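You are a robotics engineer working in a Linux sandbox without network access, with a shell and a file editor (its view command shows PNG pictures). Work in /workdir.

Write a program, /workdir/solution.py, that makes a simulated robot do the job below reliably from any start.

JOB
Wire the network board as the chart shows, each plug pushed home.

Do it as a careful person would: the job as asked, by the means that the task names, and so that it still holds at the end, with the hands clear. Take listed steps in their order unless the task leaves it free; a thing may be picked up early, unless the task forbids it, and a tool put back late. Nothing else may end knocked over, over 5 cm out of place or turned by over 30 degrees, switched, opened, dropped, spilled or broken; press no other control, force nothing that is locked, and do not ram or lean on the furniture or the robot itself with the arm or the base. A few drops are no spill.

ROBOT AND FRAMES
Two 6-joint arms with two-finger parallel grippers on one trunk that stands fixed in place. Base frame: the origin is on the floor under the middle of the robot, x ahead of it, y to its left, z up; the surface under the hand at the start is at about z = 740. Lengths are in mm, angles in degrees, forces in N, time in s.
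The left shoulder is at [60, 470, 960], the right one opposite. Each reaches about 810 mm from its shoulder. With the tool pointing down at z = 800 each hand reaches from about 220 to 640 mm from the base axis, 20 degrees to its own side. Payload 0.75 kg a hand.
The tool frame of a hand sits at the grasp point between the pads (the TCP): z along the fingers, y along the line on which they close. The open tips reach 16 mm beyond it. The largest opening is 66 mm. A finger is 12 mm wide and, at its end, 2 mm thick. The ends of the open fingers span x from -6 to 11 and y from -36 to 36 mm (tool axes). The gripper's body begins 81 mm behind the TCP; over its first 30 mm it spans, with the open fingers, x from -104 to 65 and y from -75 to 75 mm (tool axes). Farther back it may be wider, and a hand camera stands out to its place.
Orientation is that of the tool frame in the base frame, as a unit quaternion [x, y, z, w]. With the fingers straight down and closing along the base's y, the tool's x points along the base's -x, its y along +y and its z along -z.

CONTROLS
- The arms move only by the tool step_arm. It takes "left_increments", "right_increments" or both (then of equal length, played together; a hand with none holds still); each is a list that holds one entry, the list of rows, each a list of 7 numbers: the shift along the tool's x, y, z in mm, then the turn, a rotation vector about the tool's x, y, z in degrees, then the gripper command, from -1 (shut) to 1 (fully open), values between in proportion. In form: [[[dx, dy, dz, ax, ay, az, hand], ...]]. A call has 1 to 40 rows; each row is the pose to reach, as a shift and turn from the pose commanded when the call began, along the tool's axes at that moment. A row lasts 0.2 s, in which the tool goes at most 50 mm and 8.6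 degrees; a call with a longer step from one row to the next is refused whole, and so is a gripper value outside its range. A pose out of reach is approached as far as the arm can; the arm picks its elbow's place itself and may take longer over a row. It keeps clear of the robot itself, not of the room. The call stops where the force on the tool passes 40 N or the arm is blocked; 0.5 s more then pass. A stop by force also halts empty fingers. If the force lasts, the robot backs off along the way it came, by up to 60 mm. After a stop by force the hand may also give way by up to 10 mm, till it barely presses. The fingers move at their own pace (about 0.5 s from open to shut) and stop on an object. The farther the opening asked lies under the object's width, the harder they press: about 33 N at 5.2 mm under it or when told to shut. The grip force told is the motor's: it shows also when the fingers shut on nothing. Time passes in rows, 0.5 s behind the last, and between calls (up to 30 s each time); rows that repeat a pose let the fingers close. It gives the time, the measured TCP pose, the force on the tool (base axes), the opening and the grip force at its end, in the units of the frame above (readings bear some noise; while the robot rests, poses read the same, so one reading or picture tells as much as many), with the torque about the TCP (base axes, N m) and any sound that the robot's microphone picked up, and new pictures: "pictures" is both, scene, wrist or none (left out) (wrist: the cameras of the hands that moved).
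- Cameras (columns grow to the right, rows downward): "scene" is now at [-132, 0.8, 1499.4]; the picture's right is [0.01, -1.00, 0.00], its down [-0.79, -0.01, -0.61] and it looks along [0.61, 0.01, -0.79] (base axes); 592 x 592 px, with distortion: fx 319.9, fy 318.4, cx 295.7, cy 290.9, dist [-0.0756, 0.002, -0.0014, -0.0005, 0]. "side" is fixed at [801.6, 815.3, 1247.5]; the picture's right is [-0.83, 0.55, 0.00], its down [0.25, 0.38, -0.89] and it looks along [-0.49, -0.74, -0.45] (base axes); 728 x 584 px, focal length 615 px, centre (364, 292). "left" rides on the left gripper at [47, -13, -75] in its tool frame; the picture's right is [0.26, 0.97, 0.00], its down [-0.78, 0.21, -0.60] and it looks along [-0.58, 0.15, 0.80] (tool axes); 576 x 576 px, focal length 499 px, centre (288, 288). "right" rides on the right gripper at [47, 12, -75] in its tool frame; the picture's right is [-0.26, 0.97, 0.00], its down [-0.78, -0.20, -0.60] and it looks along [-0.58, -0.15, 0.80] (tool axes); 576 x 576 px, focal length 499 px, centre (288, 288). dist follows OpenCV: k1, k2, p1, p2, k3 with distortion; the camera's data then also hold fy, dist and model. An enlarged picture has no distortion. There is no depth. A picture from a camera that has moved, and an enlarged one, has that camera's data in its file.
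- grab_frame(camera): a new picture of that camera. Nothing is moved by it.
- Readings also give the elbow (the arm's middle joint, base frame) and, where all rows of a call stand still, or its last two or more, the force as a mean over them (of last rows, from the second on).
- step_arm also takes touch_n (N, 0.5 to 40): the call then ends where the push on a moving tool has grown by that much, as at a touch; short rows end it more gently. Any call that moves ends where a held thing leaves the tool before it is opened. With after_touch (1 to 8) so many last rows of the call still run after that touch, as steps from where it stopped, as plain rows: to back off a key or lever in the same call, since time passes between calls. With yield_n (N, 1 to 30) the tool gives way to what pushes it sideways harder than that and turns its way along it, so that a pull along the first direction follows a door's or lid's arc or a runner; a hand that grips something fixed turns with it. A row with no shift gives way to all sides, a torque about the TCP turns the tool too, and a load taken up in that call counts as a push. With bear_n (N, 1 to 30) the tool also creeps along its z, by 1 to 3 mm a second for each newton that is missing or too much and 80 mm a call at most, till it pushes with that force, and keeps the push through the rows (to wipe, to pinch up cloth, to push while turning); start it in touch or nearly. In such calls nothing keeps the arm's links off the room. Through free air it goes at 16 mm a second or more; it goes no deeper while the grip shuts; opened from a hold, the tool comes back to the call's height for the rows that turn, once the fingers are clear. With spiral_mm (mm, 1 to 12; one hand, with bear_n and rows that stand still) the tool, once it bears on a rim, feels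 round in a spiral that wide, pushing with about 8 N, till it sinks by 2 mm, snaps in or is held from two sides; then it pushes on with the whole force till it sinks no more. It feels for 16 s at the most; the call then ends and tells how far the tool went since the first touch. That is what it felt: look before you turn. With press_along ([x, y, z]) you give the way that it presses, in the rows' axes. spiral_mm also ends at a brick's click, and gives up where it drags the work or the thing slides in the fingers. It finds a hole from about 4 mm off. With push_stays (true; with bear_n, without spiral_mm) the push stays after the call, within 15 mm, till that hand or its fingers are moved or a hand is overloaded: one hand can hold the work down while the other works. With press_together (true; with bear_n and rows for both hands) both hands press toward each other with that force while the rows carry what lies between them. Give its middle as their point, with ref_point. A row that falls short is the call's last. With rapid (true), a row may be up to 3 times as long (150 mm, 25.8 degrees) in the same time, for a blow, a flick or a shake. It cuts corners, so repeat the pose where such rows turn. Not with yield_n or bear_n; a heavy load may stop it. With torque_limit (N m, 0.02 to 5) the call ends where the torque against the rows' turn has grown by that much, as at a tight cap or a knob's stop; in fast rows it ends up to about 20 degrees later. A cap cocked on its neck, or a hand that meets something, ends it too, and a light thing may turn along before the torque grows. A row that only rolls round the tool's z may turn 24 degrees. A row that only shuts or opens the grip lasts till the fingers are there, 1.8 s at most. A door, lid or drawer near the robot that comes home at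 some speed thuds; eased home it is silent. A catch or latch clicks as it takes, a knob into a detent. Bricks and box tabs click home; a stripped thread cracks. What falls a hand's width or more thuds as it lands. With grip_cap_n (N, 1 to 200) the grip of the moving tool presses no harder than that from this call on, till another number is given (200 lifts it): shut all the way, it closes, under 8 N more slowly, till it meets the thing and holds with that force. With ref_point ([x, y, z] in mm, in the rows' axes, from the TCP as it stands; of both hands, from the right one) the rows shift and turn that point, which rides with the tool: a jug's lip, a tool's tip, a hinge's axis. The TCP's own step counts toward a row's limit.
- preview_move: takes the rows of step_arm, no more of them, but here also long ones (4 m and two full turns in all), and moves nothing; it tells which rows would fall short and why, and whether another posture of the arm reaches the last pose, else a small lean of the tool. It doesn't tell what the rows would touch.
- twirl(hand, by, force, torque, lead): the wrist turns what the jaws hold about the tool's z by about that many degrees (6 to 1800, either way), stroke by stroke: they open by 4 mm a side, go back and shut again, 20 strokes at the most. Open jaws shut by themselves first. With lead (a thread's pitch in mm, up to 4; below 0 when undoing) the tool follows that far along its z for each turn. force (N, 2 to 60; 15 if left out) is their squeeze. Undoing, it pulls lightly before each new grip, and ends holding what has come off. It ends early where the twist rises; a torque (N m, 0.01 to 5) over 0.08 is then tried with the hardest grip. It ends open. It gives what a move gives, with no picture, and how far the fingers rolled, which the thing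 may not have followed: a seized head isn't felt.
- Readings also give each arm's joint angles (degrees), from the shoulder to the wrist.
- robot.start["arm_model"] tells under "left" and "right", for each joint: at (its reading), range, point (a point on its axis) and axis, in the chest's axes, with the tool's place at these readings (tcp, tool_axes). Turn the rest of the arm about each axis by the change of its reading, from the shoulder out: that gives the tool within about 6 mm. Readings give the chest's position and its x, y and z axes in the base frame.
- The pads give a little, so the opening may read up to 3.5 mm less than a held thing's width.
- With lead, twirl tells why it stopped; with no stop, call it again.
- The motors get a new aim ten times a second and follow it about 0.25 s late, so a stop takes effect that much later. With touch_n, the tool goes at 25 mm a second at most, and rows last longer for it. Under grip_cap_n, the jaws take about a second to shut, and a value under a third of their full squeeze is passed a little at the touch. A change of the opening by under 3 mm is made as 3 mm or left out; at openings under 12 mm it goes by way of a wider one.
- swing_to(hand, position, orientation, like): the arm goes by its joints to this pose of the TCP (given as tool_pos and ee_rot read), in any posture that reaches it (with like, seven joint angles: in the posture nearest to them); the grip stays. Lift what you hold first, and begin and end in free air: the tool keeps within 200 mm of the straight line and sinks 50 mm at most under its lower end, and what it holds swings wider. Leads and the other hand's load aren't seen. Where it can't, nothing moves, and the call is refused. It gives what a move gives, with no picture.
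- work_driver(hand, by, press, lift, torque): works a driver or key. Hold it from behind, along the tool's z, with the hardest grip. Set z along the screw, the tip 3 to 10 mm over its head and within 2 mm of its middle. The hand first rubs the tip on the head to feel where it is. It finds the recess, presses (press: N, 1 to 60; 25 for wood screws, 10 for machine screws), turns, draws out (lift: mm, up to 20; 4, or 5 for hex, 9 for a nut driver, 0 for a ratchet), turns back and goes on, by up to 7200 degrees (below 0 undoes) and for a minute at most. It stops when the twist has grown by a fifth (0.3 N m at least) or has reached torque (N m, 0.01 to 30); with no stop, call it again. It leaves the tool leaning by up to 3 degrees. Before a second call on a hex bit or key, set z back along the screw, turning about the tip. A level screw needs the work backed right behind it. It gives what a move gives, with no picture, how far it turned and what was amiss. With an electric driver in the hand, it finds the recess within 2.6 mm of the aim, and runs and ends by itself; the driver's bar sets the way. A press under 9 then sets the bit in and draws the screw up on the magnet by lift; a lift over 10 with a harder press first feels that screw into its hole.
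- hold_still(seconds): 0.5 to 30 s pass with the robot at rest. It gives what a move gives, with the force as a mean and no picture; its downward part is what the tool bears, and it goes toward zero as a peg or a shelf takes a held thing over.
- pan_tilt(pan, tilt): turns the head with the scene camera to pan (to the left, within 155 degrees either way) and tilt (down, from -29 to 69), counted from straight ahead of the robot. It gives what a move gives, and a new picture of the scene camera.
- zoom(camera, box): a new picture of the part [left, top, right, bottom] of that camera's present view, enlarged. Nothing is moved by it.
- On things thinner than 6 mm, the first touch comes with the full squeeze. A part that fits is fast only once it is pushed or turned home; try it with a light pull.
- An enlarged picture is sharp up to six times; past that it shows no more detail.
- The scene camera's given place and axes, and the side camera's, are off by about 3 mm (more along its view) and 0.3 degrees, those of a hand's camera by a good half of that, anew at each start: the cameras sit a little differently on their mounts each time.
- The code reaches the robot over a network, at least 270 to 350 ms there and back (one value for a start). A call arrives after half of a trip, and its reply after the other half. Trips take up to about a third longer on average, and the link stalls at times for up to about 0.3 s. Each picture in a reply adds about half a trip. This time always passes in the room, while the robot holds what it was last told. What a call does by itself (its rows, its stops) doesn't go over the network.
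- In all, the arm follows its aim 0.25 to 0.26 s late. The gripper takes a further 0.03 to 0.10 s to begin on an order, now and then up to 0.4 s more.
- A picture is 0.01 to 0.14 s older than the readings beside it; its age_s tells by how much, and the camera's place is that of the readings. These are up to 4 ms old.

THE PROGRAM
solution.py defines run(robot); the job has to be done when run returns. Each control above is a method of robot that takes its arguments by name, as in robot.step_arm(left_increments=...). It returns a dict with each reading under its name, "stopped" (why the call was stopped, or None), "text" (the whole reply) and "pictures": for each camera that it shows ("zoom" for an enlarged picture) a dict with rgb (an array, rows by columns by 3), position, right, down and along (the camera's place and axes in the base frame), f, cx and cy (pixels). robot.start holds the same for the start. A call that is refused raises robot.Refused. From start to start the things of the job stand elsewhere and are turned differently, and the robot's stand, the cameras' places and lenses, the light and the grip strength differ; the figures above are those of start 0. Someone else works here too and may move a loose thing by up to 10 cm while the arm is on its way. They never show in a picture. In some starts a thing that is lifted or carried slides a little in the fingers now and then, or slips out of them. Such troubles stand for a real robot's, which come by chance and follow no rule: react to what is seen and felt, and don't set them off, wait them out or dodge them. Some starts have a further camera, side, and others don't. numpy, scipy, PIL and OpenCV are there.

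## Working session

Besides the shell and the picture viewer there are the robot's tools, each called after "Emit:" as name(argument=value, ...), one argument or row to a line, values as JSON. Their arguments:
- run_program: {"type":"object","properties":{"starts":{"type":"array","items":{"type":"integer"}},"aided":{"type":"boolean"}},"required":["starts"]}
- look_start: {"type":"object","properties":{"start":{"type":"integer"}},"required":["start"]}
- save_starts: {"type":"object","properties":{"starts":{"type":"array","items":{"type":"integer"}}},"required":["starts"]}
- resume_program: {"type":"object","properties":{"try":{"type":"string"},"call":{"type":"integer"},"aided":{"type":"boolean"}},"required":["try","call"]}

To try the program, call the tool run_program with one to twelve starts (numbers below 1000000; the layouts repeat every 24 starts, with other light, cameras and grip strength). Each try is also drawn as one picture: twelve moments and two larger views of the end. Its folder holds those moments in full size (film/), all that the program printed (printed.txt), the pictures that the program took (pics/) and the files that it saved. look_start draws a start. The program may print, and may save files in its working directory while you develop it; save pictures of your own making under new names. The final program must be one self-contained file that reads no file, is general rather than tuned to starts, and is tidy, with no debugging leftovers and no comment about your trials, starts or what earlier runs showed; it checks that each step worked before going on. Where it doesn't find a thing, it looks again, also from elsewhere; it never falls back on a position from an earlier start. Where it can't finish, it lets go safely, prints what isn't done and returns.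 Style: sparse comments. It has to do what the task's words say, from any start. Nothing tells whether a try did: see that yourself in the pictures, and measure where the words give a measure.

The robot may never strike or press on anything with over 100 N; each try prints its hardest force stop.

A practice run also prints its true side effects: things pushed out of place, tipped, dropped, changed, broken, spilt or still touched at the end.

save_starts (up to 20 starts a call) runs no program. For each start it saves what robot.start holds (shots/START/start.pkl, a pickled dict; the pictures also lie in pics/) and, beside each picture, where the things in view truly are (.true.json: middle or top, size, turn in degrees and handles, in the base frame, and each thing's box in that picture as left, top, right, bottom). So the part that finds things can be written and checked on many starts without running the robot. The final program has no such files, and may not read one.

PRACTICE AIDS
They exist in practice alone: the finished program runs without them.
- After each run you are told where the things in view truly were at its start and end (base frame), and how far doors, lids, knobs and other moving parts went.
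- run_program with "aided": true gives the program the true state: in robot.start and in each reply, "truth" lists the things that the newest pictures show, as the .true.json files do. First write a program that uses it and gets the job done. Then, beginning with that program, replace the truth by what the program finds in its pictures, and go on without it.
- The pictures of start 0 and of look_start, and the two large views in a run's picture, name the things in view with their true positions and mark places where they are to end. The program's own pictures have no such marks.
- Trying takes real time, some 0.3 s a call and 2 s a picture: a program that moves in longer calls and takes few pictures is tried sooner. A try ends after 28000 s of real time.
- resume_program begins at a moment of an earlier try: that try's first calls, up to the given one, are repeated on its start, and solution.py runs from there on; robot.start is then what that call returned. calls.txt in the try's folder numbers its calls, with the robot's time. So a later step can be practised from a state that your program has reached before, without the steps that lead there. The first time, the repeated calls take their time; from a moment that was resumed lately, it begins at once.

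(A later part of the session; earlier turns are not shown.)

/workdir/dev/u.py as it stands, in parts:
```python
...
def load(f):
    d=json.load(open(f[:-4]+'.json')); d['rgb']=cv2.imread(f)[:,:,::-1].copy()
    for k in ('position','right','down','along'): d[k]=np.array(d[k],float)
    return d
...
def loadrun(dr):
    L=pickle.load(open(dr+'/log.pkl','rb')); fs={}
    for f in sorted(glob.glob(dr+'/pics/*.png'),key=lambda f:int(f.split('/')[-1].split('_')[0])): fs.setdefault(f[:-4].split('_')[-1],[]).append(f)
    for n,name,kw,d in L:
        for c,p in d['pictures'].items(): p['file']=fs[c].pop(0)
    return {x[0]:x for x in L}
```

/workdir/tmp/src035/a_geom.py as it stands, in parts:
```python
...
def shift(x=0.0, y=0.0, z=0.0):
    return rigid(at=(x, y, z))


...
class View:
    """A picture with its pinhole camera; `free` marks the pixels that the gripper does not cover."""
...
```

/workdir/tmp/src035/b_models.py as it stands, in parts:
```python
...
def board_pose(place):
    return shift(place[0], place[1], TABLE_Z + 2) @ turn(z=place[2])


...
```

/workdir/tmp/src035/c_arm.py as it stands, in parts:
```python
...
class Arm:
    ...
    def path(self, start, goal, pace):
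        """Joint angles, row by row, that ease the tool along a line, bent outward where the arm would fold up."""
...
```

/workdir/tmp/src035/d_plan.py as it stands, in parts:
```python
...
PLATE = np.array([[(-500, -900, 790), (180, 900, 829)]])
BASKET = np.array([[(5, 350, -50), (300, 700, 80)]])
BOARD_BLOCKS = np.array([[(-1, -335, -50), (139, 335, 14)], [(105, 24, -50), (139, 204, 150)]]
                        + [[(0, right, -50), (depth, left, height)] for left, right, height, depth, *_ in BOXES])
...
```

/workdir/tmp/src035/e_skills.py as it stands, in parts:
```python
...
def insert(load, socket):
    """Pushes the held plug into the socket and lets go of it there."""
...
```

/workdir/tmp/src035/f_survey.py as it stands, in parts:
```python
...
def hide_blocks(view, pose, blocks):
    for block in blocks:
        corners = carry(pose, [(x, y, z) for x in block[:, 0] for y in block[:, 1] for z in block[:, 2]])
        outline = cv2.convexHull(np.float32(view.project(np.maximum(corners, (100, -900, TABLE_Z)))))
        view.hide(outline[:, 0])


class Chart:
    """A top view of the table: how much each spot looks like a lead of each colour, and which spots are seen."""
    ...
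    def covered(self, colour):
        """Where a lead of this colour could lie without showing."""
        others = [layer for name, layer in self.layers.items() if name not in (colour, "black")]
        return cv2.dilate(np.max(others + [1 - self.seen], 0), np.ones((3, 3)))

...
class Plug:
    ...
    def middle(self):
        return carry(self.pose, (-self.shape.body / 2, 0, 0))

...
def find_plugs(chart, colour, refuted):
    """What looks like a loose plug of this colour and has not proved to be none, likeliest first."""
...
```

View /workdir/tmp/m.png

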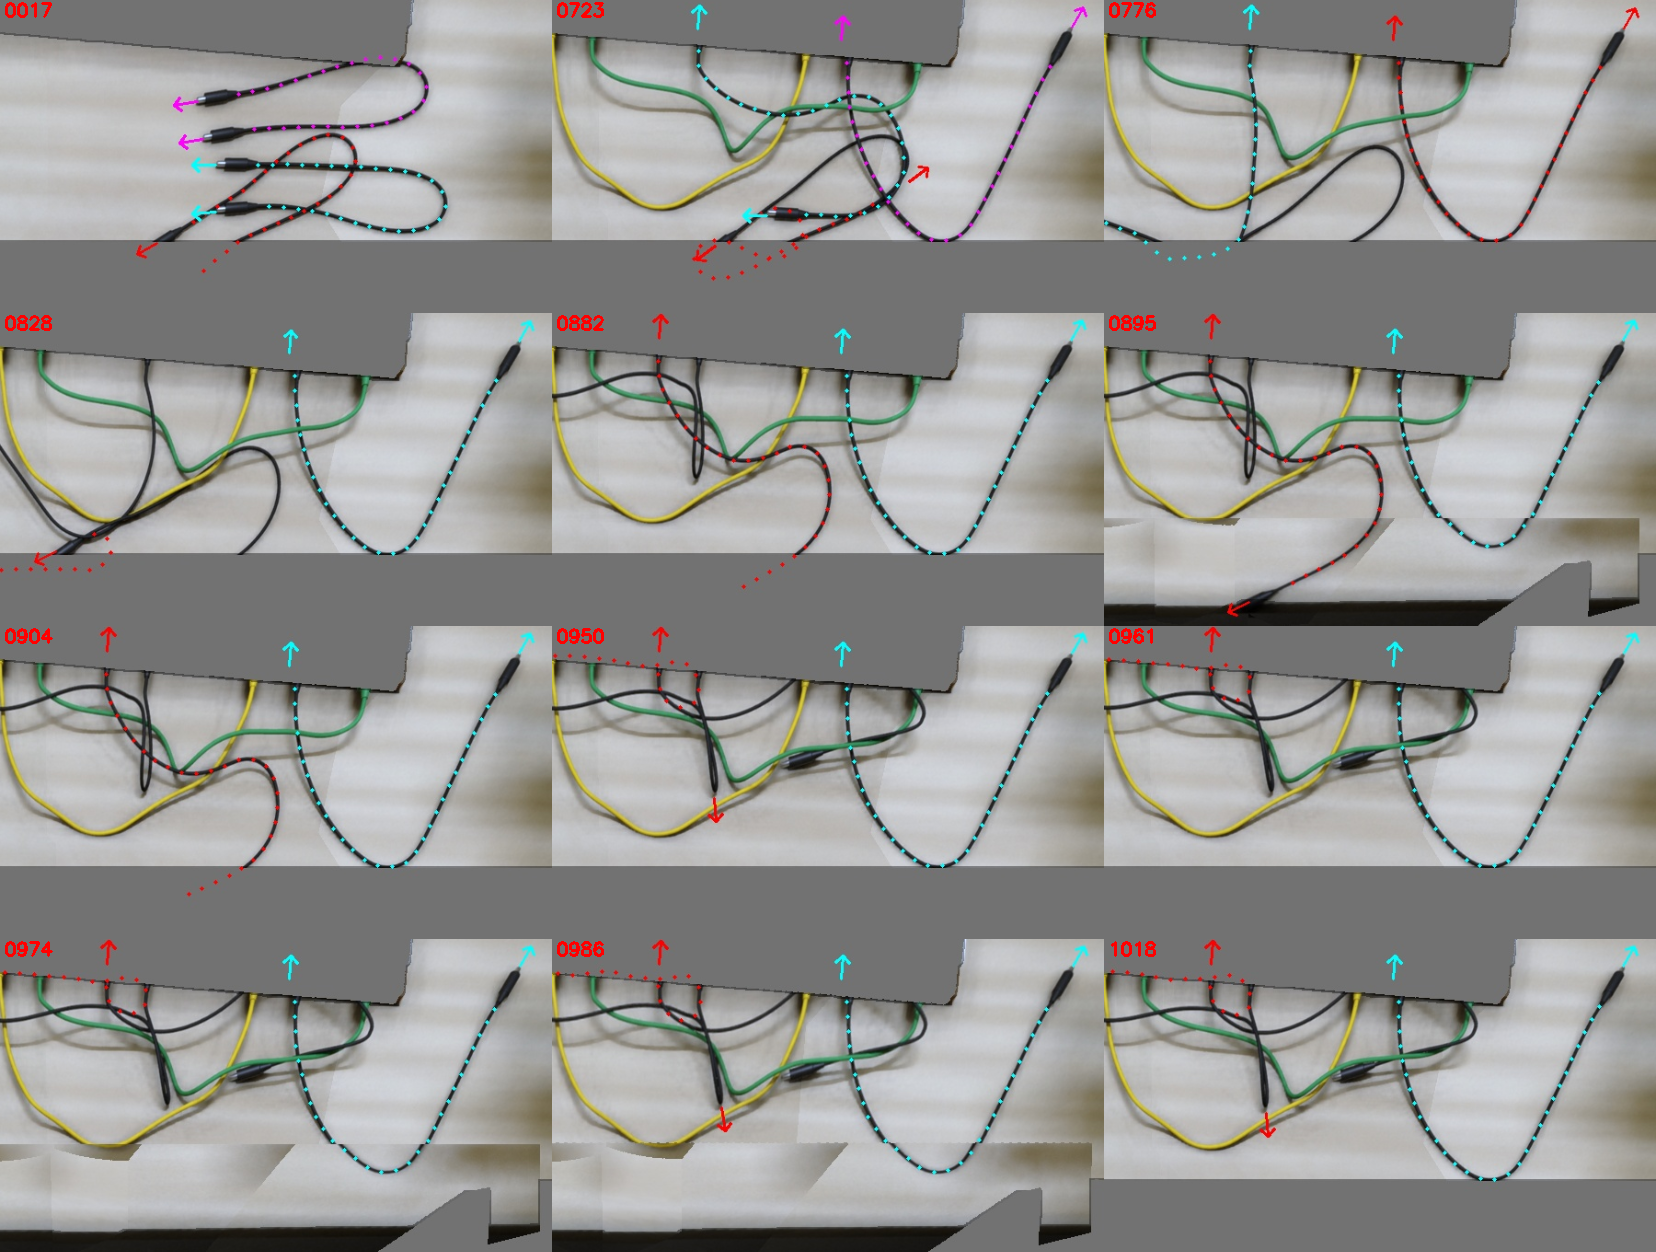

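```bash
cd /workdir; grep -B4 "SETBACK a pose was out" runs/03[45]_*/log.txt | grep -E "=====|>>" | cut -c9-330; cat > tmp/q2.py <<'E'
import sys; sys.path.insert(0,'tmp')
from rp import *
def chart_at(R,n):
    L=loadrun('runs/'+R); d=[d for k,t,d in pickle.load(open('runs/%s/notes.pkl'%R,'rb')) if t=='job' and k==n][0]
    k=max(c for c in L if c<=n and L[c][1]=='pan_tilt'); V=[]
    while L.get(k+1,[0,0])[1]=='zoom': k+=1; V.append(View(load(L[k][3]['pictures']['zoom']['file'])))
    board=board_pose(d['state'][12:])
    for v in V:
        v.pose=shift(*d['state'][12:14]-d['place'][:2])@v.pose
        for pose,blocks in ((shift(5),PLATE),(board,BOARD_BLOCKS),(board@shift(25),BASKET)): hide_blocks(v,pose,blocks)
    return Chart(V),board,d,L
if __name__=='__main__':
  for n in (950,961,1018,1029,1091):
    C,b,d,L=chart_at('035_start252',n); print(n,[('%d,%d,%d %.2f'%(*p.middle[:2],p.yaw,p.likeness)) for p in find_plugs(C,'black',[])])
  cv2.imwrite('tmp/m.png',cv2.resize(np.hstack([np.uint8(np.clip(C.colours*170,0,255))[150:400,250:620][::-1,::-1,::-1],np.uint8(255*np.dstack([C.layers['black'],C.covered('black')*.4,0*C.seen]))[150:400,250:620][::-1,::-1]]),None,fx=2.2,fy=2.2))
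E
python tmp/q2.py
```

```text
_start218/log.txt-[700 1553s]   >> left hand out of reach, approached as far as the arm can: row 4 (row 4: joint 6 at its end (1 is at the shoulder); short by 6.0 mm and 6.0 degrees)
_start230/log.txt-[259 601s]   >> right hand out of reach, approached as far as the arm can: row 1 (row 1: the arm would meet the robot's body; short by 5.0 mm and 1.0 degrees)
_start230/log.txt-[271 646s]   >> right hand out of reach, approached as far as the arm can: row 1 (row 1: the arm would meet the robot's body; short by 4.0 mm and 0.0 degrees)
_start252/log.txt-[897 1960s]   >> right hand out of reach, approached as far as the arm can: row 6 (row 6: the arm would meet the robot's body; short by 6.0 mm and 0.0 degrees)
_start258/log.txt-[110 304s]   >> left hand out of reach, approached as far as the arm can: row 4 (row 4: the arm would meet the robot's body; short by 4.0 mm and 0.0 degrees)
_start258/log.txt-[120 346s]   >> left hand out of reach, approached as far as the arm can: row 4 (row 4: the arm would meet the robot's body; short by 4.0 mm and 0.0 degrees)
950 ['441,-495,-30 0.84', '324,-115,-175 0.66', '341,-211,115 0.54', '413,-259,5 0.45', '359,-113,5 0.36']
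961 ['441,-495,-30 0.84', '328,-119,-170 0.64', '341,-211,115 0.54', '415,-259,5 0.43']
1018 ['441,-494,-30 0.85', '322,-115,-175 0.68', '341,-210,115 0.57', '415,-260,5 0.45']
1029 ['441,-495,-30 0.85', '322,-115,-175 0.68', '342,-212,115 0.59', '415,-260,5 0.44']
1091 ['441,-495,-30 0.85', '340,-213,115 0.59', '353,-110,-5 0.37']
```

View /workdir/tmp/m.png

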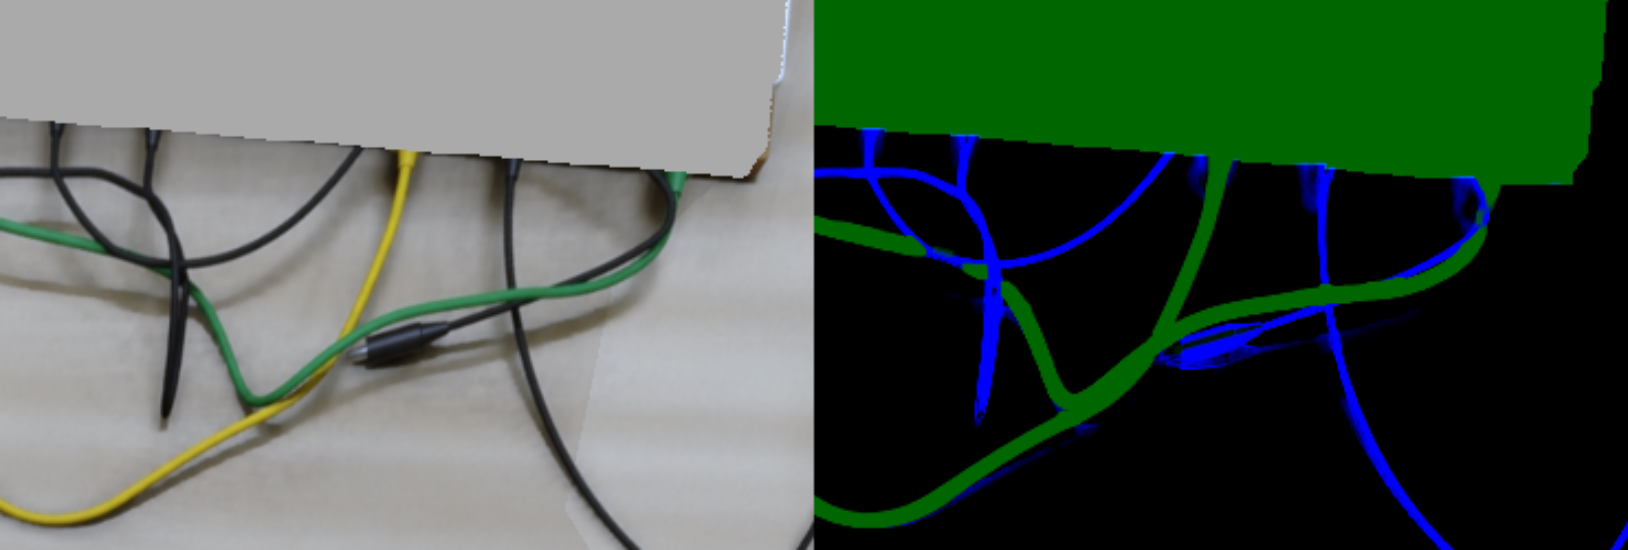

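```bash
cd /workdir && wc -l src/*.py && cat src/g_job.py
```

```text
  217 src/a_geom.py
  141 src/b_models.py
  324 src/c_arm.py
  115 src/d_plan.py
  430 src/e_skills.py
  342 src/f_survey.py
  424 src/g_job.py
 1993 total


# ---------------------------------------------------------------- the job

SOCKET_NAMES = ("modem 9 V", "modem LAN", "router WAN", "router 12 V", "router LAN 1", "router LAN 2",
                "battery 9 V", "battery 12 V", "battery 5 V", "drive LAN", "drive 5 V", "hub LAN")
# The wiring chart: each lead's colour with its left and right socket, and a rank that keeps loose plugs uncovered.
# The black lead nearest to the board makes way for the network leads: one end goes in, the other waits aside.
IN_THE_WAY = ("black", 8, 10)
WIRES = {IN_THE_WAY: 0, ("green", 5, 11): 30, ("yellow", 4, 9): 35, ("blue", 1, 2): 130,
         ("black", 3, 7): 190, ("black", 0, 6): 210}
LINKED_RANK, ASIDE_RANK = 80, 250
MIDDLE, ASIDE = patch(range(260, 480, 12), range(-330, 331, 15)), patch((440, 460), (-495, -510))
HEAD_ANGLES = ((0, 52), (0, 52), (5, 56), (-5, 47))
FAULTS = (Setback, ValueError, cv2.error)  # a fit may break down on a picture that shows too little
Step = namedtuple("Step", "cost wire name plug action")


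def is_left_hand(plug, lead):
    """Whether this is the left one of a lead's plugs, seen from their cable."""
    apart = lead[-1].middle - lead[0].middle
    ahead = lead[0].pose[:3, 0] + lead[-1].pose[:3, 0] if abs(apart[1]) < 150 else (1, 0, 0)
    return (np.cross(ahead, apart)[2] < 0) == (plug is lead[0])


def is_aside(plug):
    return norm(plug.middle[:2] - ASIDE[0, :2]) < 80


def opening_cost(plug, socket, lead, left, right):
    """How ill it suits to begin a lead with this plug and socket. The right-hand plug goes first, or the lead wraps
    round itself. A network lead that has to cross the table is made fast in its nearer socket before it does,
    by the plug that could otherwise slide over the table's edge."""
    left_hand = is_left_hand(plug, lead)
    if plug.shape is NETWORK and SOCKET_Y[right] < 0 and min(end.middle[1] for end in lead) > 0:
        return 10 * (left_hand != (plug.colour == "green")) + 40 * (socket == right)
    return 3 * (socket == left) + 7 * (left_hand != (socket == left))


def resting_place(chart, arm, grip, taker, yaw, tether, length=CABLE_LENGTH, spots=MIDDLE):
    """The tool's pose for laying a plug down clear of the leads, heading about yaw, well within the taker's reach."""
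    board = arm.rig.board
    poses = np.array([shift(x, y, TABLE_Z + 7) @ turn(z=yaw + more)
                      for x, y, _ in spots for more in (-40, -20, 0, 20, 40)])
    at, ahead = poses[:, :3, 3], poses[:, :3, 0]
    room = ndimage.distance_transform_edt((chart.clutter < 0.5) & (chart.seen > 0.5)).astype(np.float32)
    room = np.min([on_map(room, at - back * ahead) for back in (-5, 12, 30)], 0)
    cost = (6 * ramp(room, 35, 5) + 8 * ramp(taker.spare(poses @ hold(POWER, 30)), 120, -120)
            + np.abs(wrap(heading(ahead.T) - yaw)) / 30 + 2 * ramp(carry(inverse(board), at)[:, 0], -130, -70))
    near_edge = ramp((at - 100 * ahead)[:, 0], 280, 180) + ramp(at[:, 0], 310, 260)
    if tether is None:
        cost += 3 * near_edge + 3 * ramp((at - 250 * ahead)[:, 0], 260, 140)
    else:
        cost += near_edge + 30 * ramp(norm((poses @ grip)[:, :3, 3] - tether.middle), length - 100, length + 50)
    tools = (poses @ grip)[np.argsort(cost)]
    for tool in tools[arm.spare(tools) > 15][:300]:
        if clearance(tool, PICK_OPENING, arm.rig) > 8 and is_handy(arm, tool):
            log('rest at', ypr(tool @ inverse(grip)))  #D
            return tool
    raise Setback("there is no place to lay the plug down")


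def drawing_place(arm, pose, grip, trailing, tether, length):
    """The tool's pose to which a cable, gripped at this pose, is drawn to bring the plug that trails into the open."""
    spots = carry(arm.rig.board @ shift(z=8), patch((-90, -115, -140), range(-400, 401, 20)))
    back = unit((pose[:3, 3] - spots) * (1, 1, 0))
    cost = np.abs((spots + trailing * back)[:, 0] - 330) + 0.1 * np.abs(spots[:, 1] - 150 * arm.outward)
    if tether is not None:
        cost += 5 * np.maximum(0, norm(spots - tether.middle) + 50 - length)
    for index in np.argsort(cost):
        tool = shift(*spots[index]) @ turn(z=heading(back[index])) @ grip
        if clearance(tool, PICK_OPENING, arm.rig) > 8 and is_handy(arm, tool):
            log('draw to', ypr(tool @ inverse(grip)), trailing, length)  #D
            return tool
    raise Setback("there is no place to draw the cable to")


def is_handy(arm, tool):
    return can_reach(arm, tool, shift(z=75) @ tool) and abs(arm.posture(tool)[4]) > STRAIGHT + 3


class Job:
    def __init__(self, robot):
        self.rig = Rig(robot)
        self.place = self.chart = self.wire = None
        self.leads, self.refuted, self.seated = [], [], {}
        self.entered, self.snapped, self.caught, self.ready = set(), set(), set(), set()
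        self.tries = Counter()

    def calibrate(self, arm):
        """Learns the camera's mount and the joints' offsets from three looks at the board."""
        rig, sound = self.rig, []
        arm.set_grip(66)
        for x, y, z, yaw, pitch in ((-100, 200, 110, 0, 25), (-100, 270, 110, -30, 25), (-70, 130, 80, 5, 35)):
            tool = rig.board @ shift(x, y * arm.outward, z) @ aim(yaw * arm.outward, pitch)
            if can_reach(arm, tool):
                arm.travel(tool, look=True, rest=1)
                if sound or arm.find_mount():
                    sound.append(rig.sight_board(arm, arm.view(rig.now["pictures"][arm.side]), 80).support() > 0.45)
        log('calibrate', arm.side, sound, arm.offsets, rig.state[12:])  #D
        park(arm)
        if sum(sound) < 2:
            raise Setback(f"the {arm.side} hand's camera does not see the board")
        self.ready.add(arm)

    def track_board(self, views):
        self.rig.filled = list(self.entered)
        place, support = find_board(views, self.rig.edges, *([] if self.place is None else [self.place]))
        log('board seen', place, support, self.rig.state[12:])  #D
        if support < 0.4:
            raise Setback("the board is not seen")
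        if self.place is None:
            self.rig.state[12:] = self.place = place
        elif (np.abs(place - self.place) > (3, 3, 0.5)).any():
            self.rig.state[12:] += place - self.place
            self.rig.cover[12:, 12:] += np.diag([9, 9, 0.3])
            if norm((place - self.place)[:2]) > 8:
                self.rig.snags = 0
            self.place = place
        return board_pose(place)

    def hand_views(self):
        """Looks with the hands' cameras at the strip of table that the robot hides from its head."""
        views = []
        for arm in self.rig.arms:
            arm.set_grip(66)
            for y in (480, 310, 140):
                tool = shift(290, y * arm.outward, 920) @ aim(-105 * arm.outward, -10)
                if can_reach(arm, tool):
                    views.append(arm.travel(tool, look=True, rest=1))
            park(arm)
        return views

    def survey(self, attempt=0):
        """Finds the board, checks the seated plugs and pairs up the loose ones; later attempts look from elsewhere."""
        rig = self.rig
        views = scene_views(rig, *HEAD_ANGLES[attempt % len(HEAD_ANGLES)])
        board = self.track_board(views)
        proud = {socket: sticks_out(views, socket_pose(board, socket)) for socket in self.snapped}
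        for arm in rig.arms:
            if arm not in self.ready:
                self.calibrate(arm)
        for view in views:
            view.pose = shift(*rig.state[12:14] - self.place[:2]) @ view.pose
        ends = [Plug(colour, socket_pose(rig.board, socket), socket=socket)
                for colour, *sockets in WIRES for socket in sockets if socket in self.entered]
        close = self.hand_views() if attempt else []
        for view in views + close:
            for pose, blocks in ((shift(5), PLATE), (rig.board, BOARD_BLOCKS), (rig.board @ shift(25), BASKET)):
                hide_blocks(view, pose, blocks)
        self.chart = chart = Chart(views, close)
        self.seated = {plug.socket: plug for plug in ends if chart.shows_cable(plug)}
        log('proud', max(zip(proud.values(), proud), default=0))  #D
        if rig.pops and proud:
            self.snapped.remove(max(proud, key=lambda socket: proud[socket] if socket in self.seated else np.inf))
        rig.filled, rig.pops = list(self.seated), 0
        leads = []
        for colour in chart.layers:
            wires = [self.ends(wire) for wire in WIRES if wire[0] == colour]
            done, begun = [ends for ends in wires if len(ends) == 2], [ends[0] for ends in wires if len(ends) == 1]
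            if len(done) < len(wires):
                leads += find_leads(chart, colour, len(wires) - len(done), done, begun, self.leads, self.refuted)
        self.leads = leads
        debug_survey(self)  #D

    def ends(self, wire):
        return [self.seated[socket] for socket in wire[1:] if socket in self.seated]

    def open_wires(self):
        return [wire for wire in WIRES if not set(wire[1:]) <= self.snapped & set(self.seated)]

    def take(self, plug, arm, pitch, lean):
        crowded = self.chart.crowding(plug.pose @ shift(-13), plug.shape.height / 2 + 5).mean() > 0.12
        opening = PICK_OPENING if not crowded and abs(lean) < 10 else 15 if plug.shape is POWER else 23
        return pick(arm, plug.shape, self.chart.true_pose(plug), pitch, lean, opening)

    def is_under(self, lead):
        return any(len(self.chart.crossings(lead[0], colour)) for colour, *_ in self.open_wires())

    def wrapping_cost(self, plug, tether):
        """Linked leads come apart if the plug whose cable lies on top is lifted first; the other would add a turn."""
        cost = 0
        for other, *_ in self.leads if plug.shape is NETWORK else ():
            if (other.socket is None) == (tether is None):
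                under = plug.length_to(self.chart.crossings(plug, other.colour))
                over = plug.length_to(self.chart.crossings(other, plug.colour))
                cost = max(cost, 15 * (under < over) + 12 * (under < 130))
        return cost

    def free(self, plug, arm):
        """A loose network lead goes forward before it is turned, so that it stays on the table.
        One that lies under a finished lead is drawn out first, or it would wrap round that."""
        (x, y, _), lead = plug.middle, next(lead for lead in self.leads if plug in lead)
        if plug.shape is POWER or lead[0].socket is not None:
            return
        spots = [(max(x, foremost(self.rig)), y, TABLE_Z + 115)]
        covered = any(self.chart.meets(plug, wire[0]) for wire in WIRES if len(self.ends(wire)) == 2)
        safe = len(lead) == 2 and not self.is_under(lead) and min(carry(end.pose, (150, 0, 0))[0] for end in lead) > 270
        if covered and safe and arm is self.rig.left:
            spots[:0] = [(ahead, min(y + 140, 500), TABLE_Z + up) for up in (280, 240, 200) for ahead in (420, 470)]
        log('free', covered, safe, spots[:1])  #D
        hoist(arm, spots)

    def plug_in(self, plug, socket, mate, arm, pitches, pitch, lean):
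        load = self.take(plug, arm, pitch, lean)
        self.free(plug, arm)
        way, ahead = (np.sign(socket - mate), 345) if mate in self.seated else (1, foremost(self.rig))
        for _ in range(2):
            if plug.shape is NETWORK and not (load.upright and min(pitches) - 4 < load.pitch < max(pitches) + 4):
                load = regrip(load, pitches[0], way, ahead)
        if not load.upright:
            raise Setback("the plug could not be turned upright")
        self.push(socket, partial(insert, load, socket))
        plug.pose = socket_pose(self.rig.board, socket)

    def push(self, socket, action):
        """Runs an action that leaves a plug in the socket, and notes whether it was heard to snap home."""
        snaps = self.rig.snaps
        self.snapped.discard(socket)
        try:
            action()
            self.entered.add(socket)
        except Missing:
            self.entered.discard(socket)
            raise
        finally:
            if self.rig.snaps > snaps:
                self.snapped.add(socket)
                self.entered.add(socket)
                self.rig.snags = 0

    def tow(self, plug, arm, pitch, lean, behind, taker, tether, spots):
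        """Moves a plug, held by its body or just behind it, to where the arm that is to push it in can take it."""
        yaw = np.clip(plug.yaw, -70, 70) if taker is arm or plug.shape is NETWORK else 75 * taker.outward
        grip = shift(-behind) @ hold(plug.shape, pitch)
        tool = resting_place(self.chart, arm, shift(z=plug.shape.height / 2 - 7) @ grip, taker,
                             yaw if spots is MIDDLE else -25, tether, spots=spots)
        if behind:
            grasp(arm, plug.shape, self.chart.true_pose(plug), pitch, lean, 13, behind)
            lift_cable(arm)
        else:
            self.take(plug, arm, pitch, lean)
        self.free(plug, arm)
        put_down(arm, tool)
        plug.pose = tool @ inverse(grip)

    def drag(self, colour, course, taker, tether):
        """Draws a plug that cannot be gripped into the open by its cable; the course begins at that plug."""
        for index in range(2, len(course) - 15):
            yaw = heading(course[index - 1] - course[index + 1])
            pose = shift(*course[index], TABLE_Z + 7) @ turn(z=yaw)
            shown = on_map(self.chart.layers[colour], course[index - 1:index + 2]).min()
            if shown < 0.5 or self.chart.crowding(pose, 9).mean() > 0.05:
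                continue
            trailing, length = 25 + index * Trace.STEP, (len(course) - index) * Trace.STEP
            for arm, flip, pitch in product((taker, taker.other), (0, 180), (10, 30)):
                grip = aim(flip, pitch) @ inverse(FINGERTIP)
                tool = pose @ shift(z=-7) @ grip
                descent = [shift(z=up) @ tool for up in range(0, 101, 25)]
                if all(clearance(at, PICK_OPENING, self.rig) > 8 and can_reach(arm, at)
                       and abs(arm.posture(at)[4]) > STRAIGHT for at in descent):
                    if trailing > 90:
                        goal = drawing_place(arm, pose, grip, trailing, tether, length)
                    else:
                        yaw -= np.clip(yaw - np.clip(yaw, -70, 70), -90, 90)
                        behind = shift(-trailing, 0, -4) @ grip
                        goal = resting_place(self.chart, arm, behind, taker, yaw, tether, length)
                    take_cable(arm, colour, pose @ shift(z=-7), grip)
                    if tether and trailing > 90:
                        hoist(arm, [tether.middle + (back, 0, np.clip(length - 80, 60, 170)) for back in (-70, -120)])
                    return put_down(arm, goal)
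        raise Setback("the cable offers no free place to grip")

    def let_go(self):
        """Empties both hands, laying down a plug that is held, and takes them out of the way."""
        for arm in sorted(self.rig.arms, key=lambda arm: arm.load is not None):
            load, arm.load = arm.load, None
            if arm.holding and arm.pose[2, 3] > TABLE_Z + 30 and (load or arm.taken_at is not None):
                if load:
                    arm.glide(load.tool(load.pose @ shift(-20)), afresh=True)
                    grip = hold(load.shape, np.clip(load.pitch, -30, 45))
                    tool = resting_place(self.chart, arm, grip, arm, 70, next(iter(self.ends(self.wire)), None))
                else:
                    tool, arm.taken_at = shift(z=3) @ arm.taken_at, None
                put_down(arm, tool)
            if arm.grip == -1:
                arm.jaws(PICK_OPENING)
            if hands_apart(arm.pose, arm.other.pose) < 60:
                arm.glide(arm.pose @ shift(z=-60), pace=15, afresh=True)
            arm.taken_at = None
            park(arm)

    def crowding_cost(self, plug):
        return 20 * self.chart.crowding(plug.pose @ shift(-13), plug.shape.height / 2 + 6).mean()

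    def tows(self, plug, arms, detour, *goal):
        """The ways (cost, name, action) to lay this plug down elsewhere."""
        by_body = "tow", 0, detour + self.crowding_cost(plug)
        beside_boot = np.sort(self.chart.crowding(plug.pose @ shift(-plug.shape.tail), 7))
        by_boot = "pull", plug.shape.tail - 10, 6 + beside_boot @ (25, 2.5)
        for arm, (name, behind, dear) in product(arms, (by_body, by_boot)):
            for cost, *grip in grips(arm, plug.shape, plug.pose @ shift(-behind), TOW_PITCHES)[:1]:
                yield dear + cost / 4, name, partial(self.tow, plug, arm, *grip, behind, *goal)

    def moves(self, plug, socket, mate, tether):
        """The ways (cost, name, action) to bring this plug nearer to its socket."""
        pushers, moves = find_pushers(self.rig, socket), []
        if not pushers:
            return []
        taker, crowd = next(iter(pushers)), self.crowding_cost(plug)
        for arm, pitches in pushers.items():
            picks = grips(arm, plug.shape, plug.pose, pitches if plug.shape is POWER else REGRIP_PITCHES)
            for cost, *grip in picks[:1]:
                moves.append((crowd + cost / 4 + (arm is not taker), f"plug in {arm.side}",
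                              partial(self.plug_in, plug, socket, mate, arm, pitches, *grip)))
        detour = 6 if moves else 0
        if plug.shape is NETWORK and tether is None and abs(SOCKET_Y[socket]) > abs(SOCKET_Y[mate]) and moves:
            return []  # the inner end goes first, or the cable would not reach to where the hands meet
        moves += self.tows(plug, self.rig.arms, detour, taker, tether, MIDDLE)
        drag = partial(self.drag, plug.colour, plug.cable, taker, tether)
        return moves + [(-6 if socket in self.caught else 9, "drag", drag)]

    def rank(self, wire, leads):
        """A lead that is begun is finished first; but linked leads are both made fast before either is led across."""
        if not self.ends(wire):
            return -8 if wire == self.wire else WIRES[wire]
        if wire[0] != "black" and any(map(self.is_under, leads)):
            return LINKED_RANK - 5 * (wire == self.wire)
        return ASIDE_RANK if wire == IN_THE_WAY else -8

    def pushes(self, wire):
        """The steps that push on a plug which is in its socket but not known to be home."""
        for end in self.ends(wire):
            pushers = {} if end.socket in self.snapped else find_pushers(self.rig, end.socket)
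            for arm, pitches in pushers.items():
                name, action = (end.socket, f"push {arm.side}"), partial(push_again, arm, end.shape, end.socket)
                if self.tries[name] < 3:
                    yield Step(-14, wire, name, None, partial(self.push, end.socket, partial(action, pitches[0])))

    def steps(self, wire):
        """All that could be done next for this wire."""
        yield from self.pushes(wire)
        (colour, left, right), ends = wire, self.ends(wire)
        if len(ends) == 2:
            return
        tether, fast = (ends[0], ends[0].socket) if ends else (None, None)
        leads = [lead for lead in self.leads if lead[0].colour == colour and lead[0].socket == fast]
        rank = self.rank(wire, leads)
        if wire != IN_THE_WAY and not tether and self.ends(IN_THE_WAY):
            leads = [lead for lead in leads if not any(map(is_aside, lead))] or leads
        elif wire == IN_THE_WAY:
            leads = [lead for lead in leads if any(map(is_aside, lead))] or leads
        wraps = {plug: self.wrapping_cost(plug, tether) for lead in leads for plug in lead if plug is not tether}
        farthest = max((plug.middle[0] for lead in leads if len(lead) == 2 for plug in lead), default=0)
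        for lead in leads:
            base = rank + (abs(farthest - max(plug.middle[0] for plug in lead)) / 8 if farthest else 0)
            for plug, socket in product(lead, (left, right)):
                if plug is tether or socket in self.seated:
                    continue
                order = wraps[plug] + (0 if tether else opening_cost(plug, socket, lead, left, right))
                moves = self.moves(plug, socket, left + right - socket, tether)
                if wire == IN_THE_WAY and not tether:
                    if any(map(is_aside, lead)):
                        order = 40 * (socket == left or is_aside(plug))
                    else:
                        moves = self.tows(plug, [self.rig.right], 0, self.rig.right, None, ASIDE)
                for cost, name, action in moves:
                    yield Step(base + order + cost, wire, (socket, name), plug, action)
            if lead == [tether]:
                socket = left + right - tether.socket
                for taker in list(find_pushers(self.rig, socket))[:1]:
                    action = partial(self.drag, colour, tether.cable[::-1], taker, tether)
                    yield Step(rank + 6, wire, (socket, "drag"), None, action)
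        if self.tries[left, "look"] < 3:
            yield Step(rank + (18 + min(wraps.values()) if farthest else 3), wire, (left, "look"), None, None)

    def work(self):
        """Surveys the table and takes the cheapest step, over and over; what has been tried grows dearer."""
        attempt = 0
        for _ in range(70):
            step = None
            try:
                self.let_go()
                self.survey(attempt)
                steps = [step for wire in self.open_wires() for step in self.steps(wire)]
                if not steps:
                    return
                step = min(steps, key=lambda step: step.cost + 3.5 * self.tries[step.name])
                log('=====', *step.name, step.cost, self.tries[step.name], step.plug and ypr(step.plug.pose)[[0, 1, 3]].round(), step.action and [getattr(a, 'side', a) for a in step.action.args if isinstance(a, (int, Arm))])  #D
                self.wire = step.wire
                self.tries[step.name] += 1
                attempt = 0 if step.action else self.tries[step.name]
                if step.action:
                    self.caught.discard(step.name[0])
                    step.action()
                    self.tries[step.wire[1], "look"] = 0
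                if attempt != 1:
                    self.refuted = []
            except FAULTS as setback:
                print(f"trying again: {setback}")
                if step is None:
                    attempt += 1
                elif isinstance(setback, Snag):
                    self.caught.add(step.name[0])
                    self.rig.left.load = self.rig.right.load = None
                elif isinstance(setback, Missing) and step.plug:
                    self.refuted.append(step.plug)
                log('SETBACK', setback, '' if isinstance(setback, Setback) else traceback.format_exc())  #D
                self.tries['all'] += 1  #D
                if self.tries['all'] > 14 or REC.t > 4200: return  #D


def run(robot):
    job = Job(robot)
    job.work()
    for _ in range(3):
        try:
            job.let_go()
            break
        except FAULTS as setback:
            print(f"the hands are not clear yet: {setback}")
    for colour, left, right in job.open_wires():
        print(f"not done: the {colour} lead from {SOCKET_NAMES[left]} to {SOCKET_NAMES[right]}")
    print(f"{len(job.snapped & set(job.seated))} of {len(SOCKET_NAMES)} plugs are home")
```

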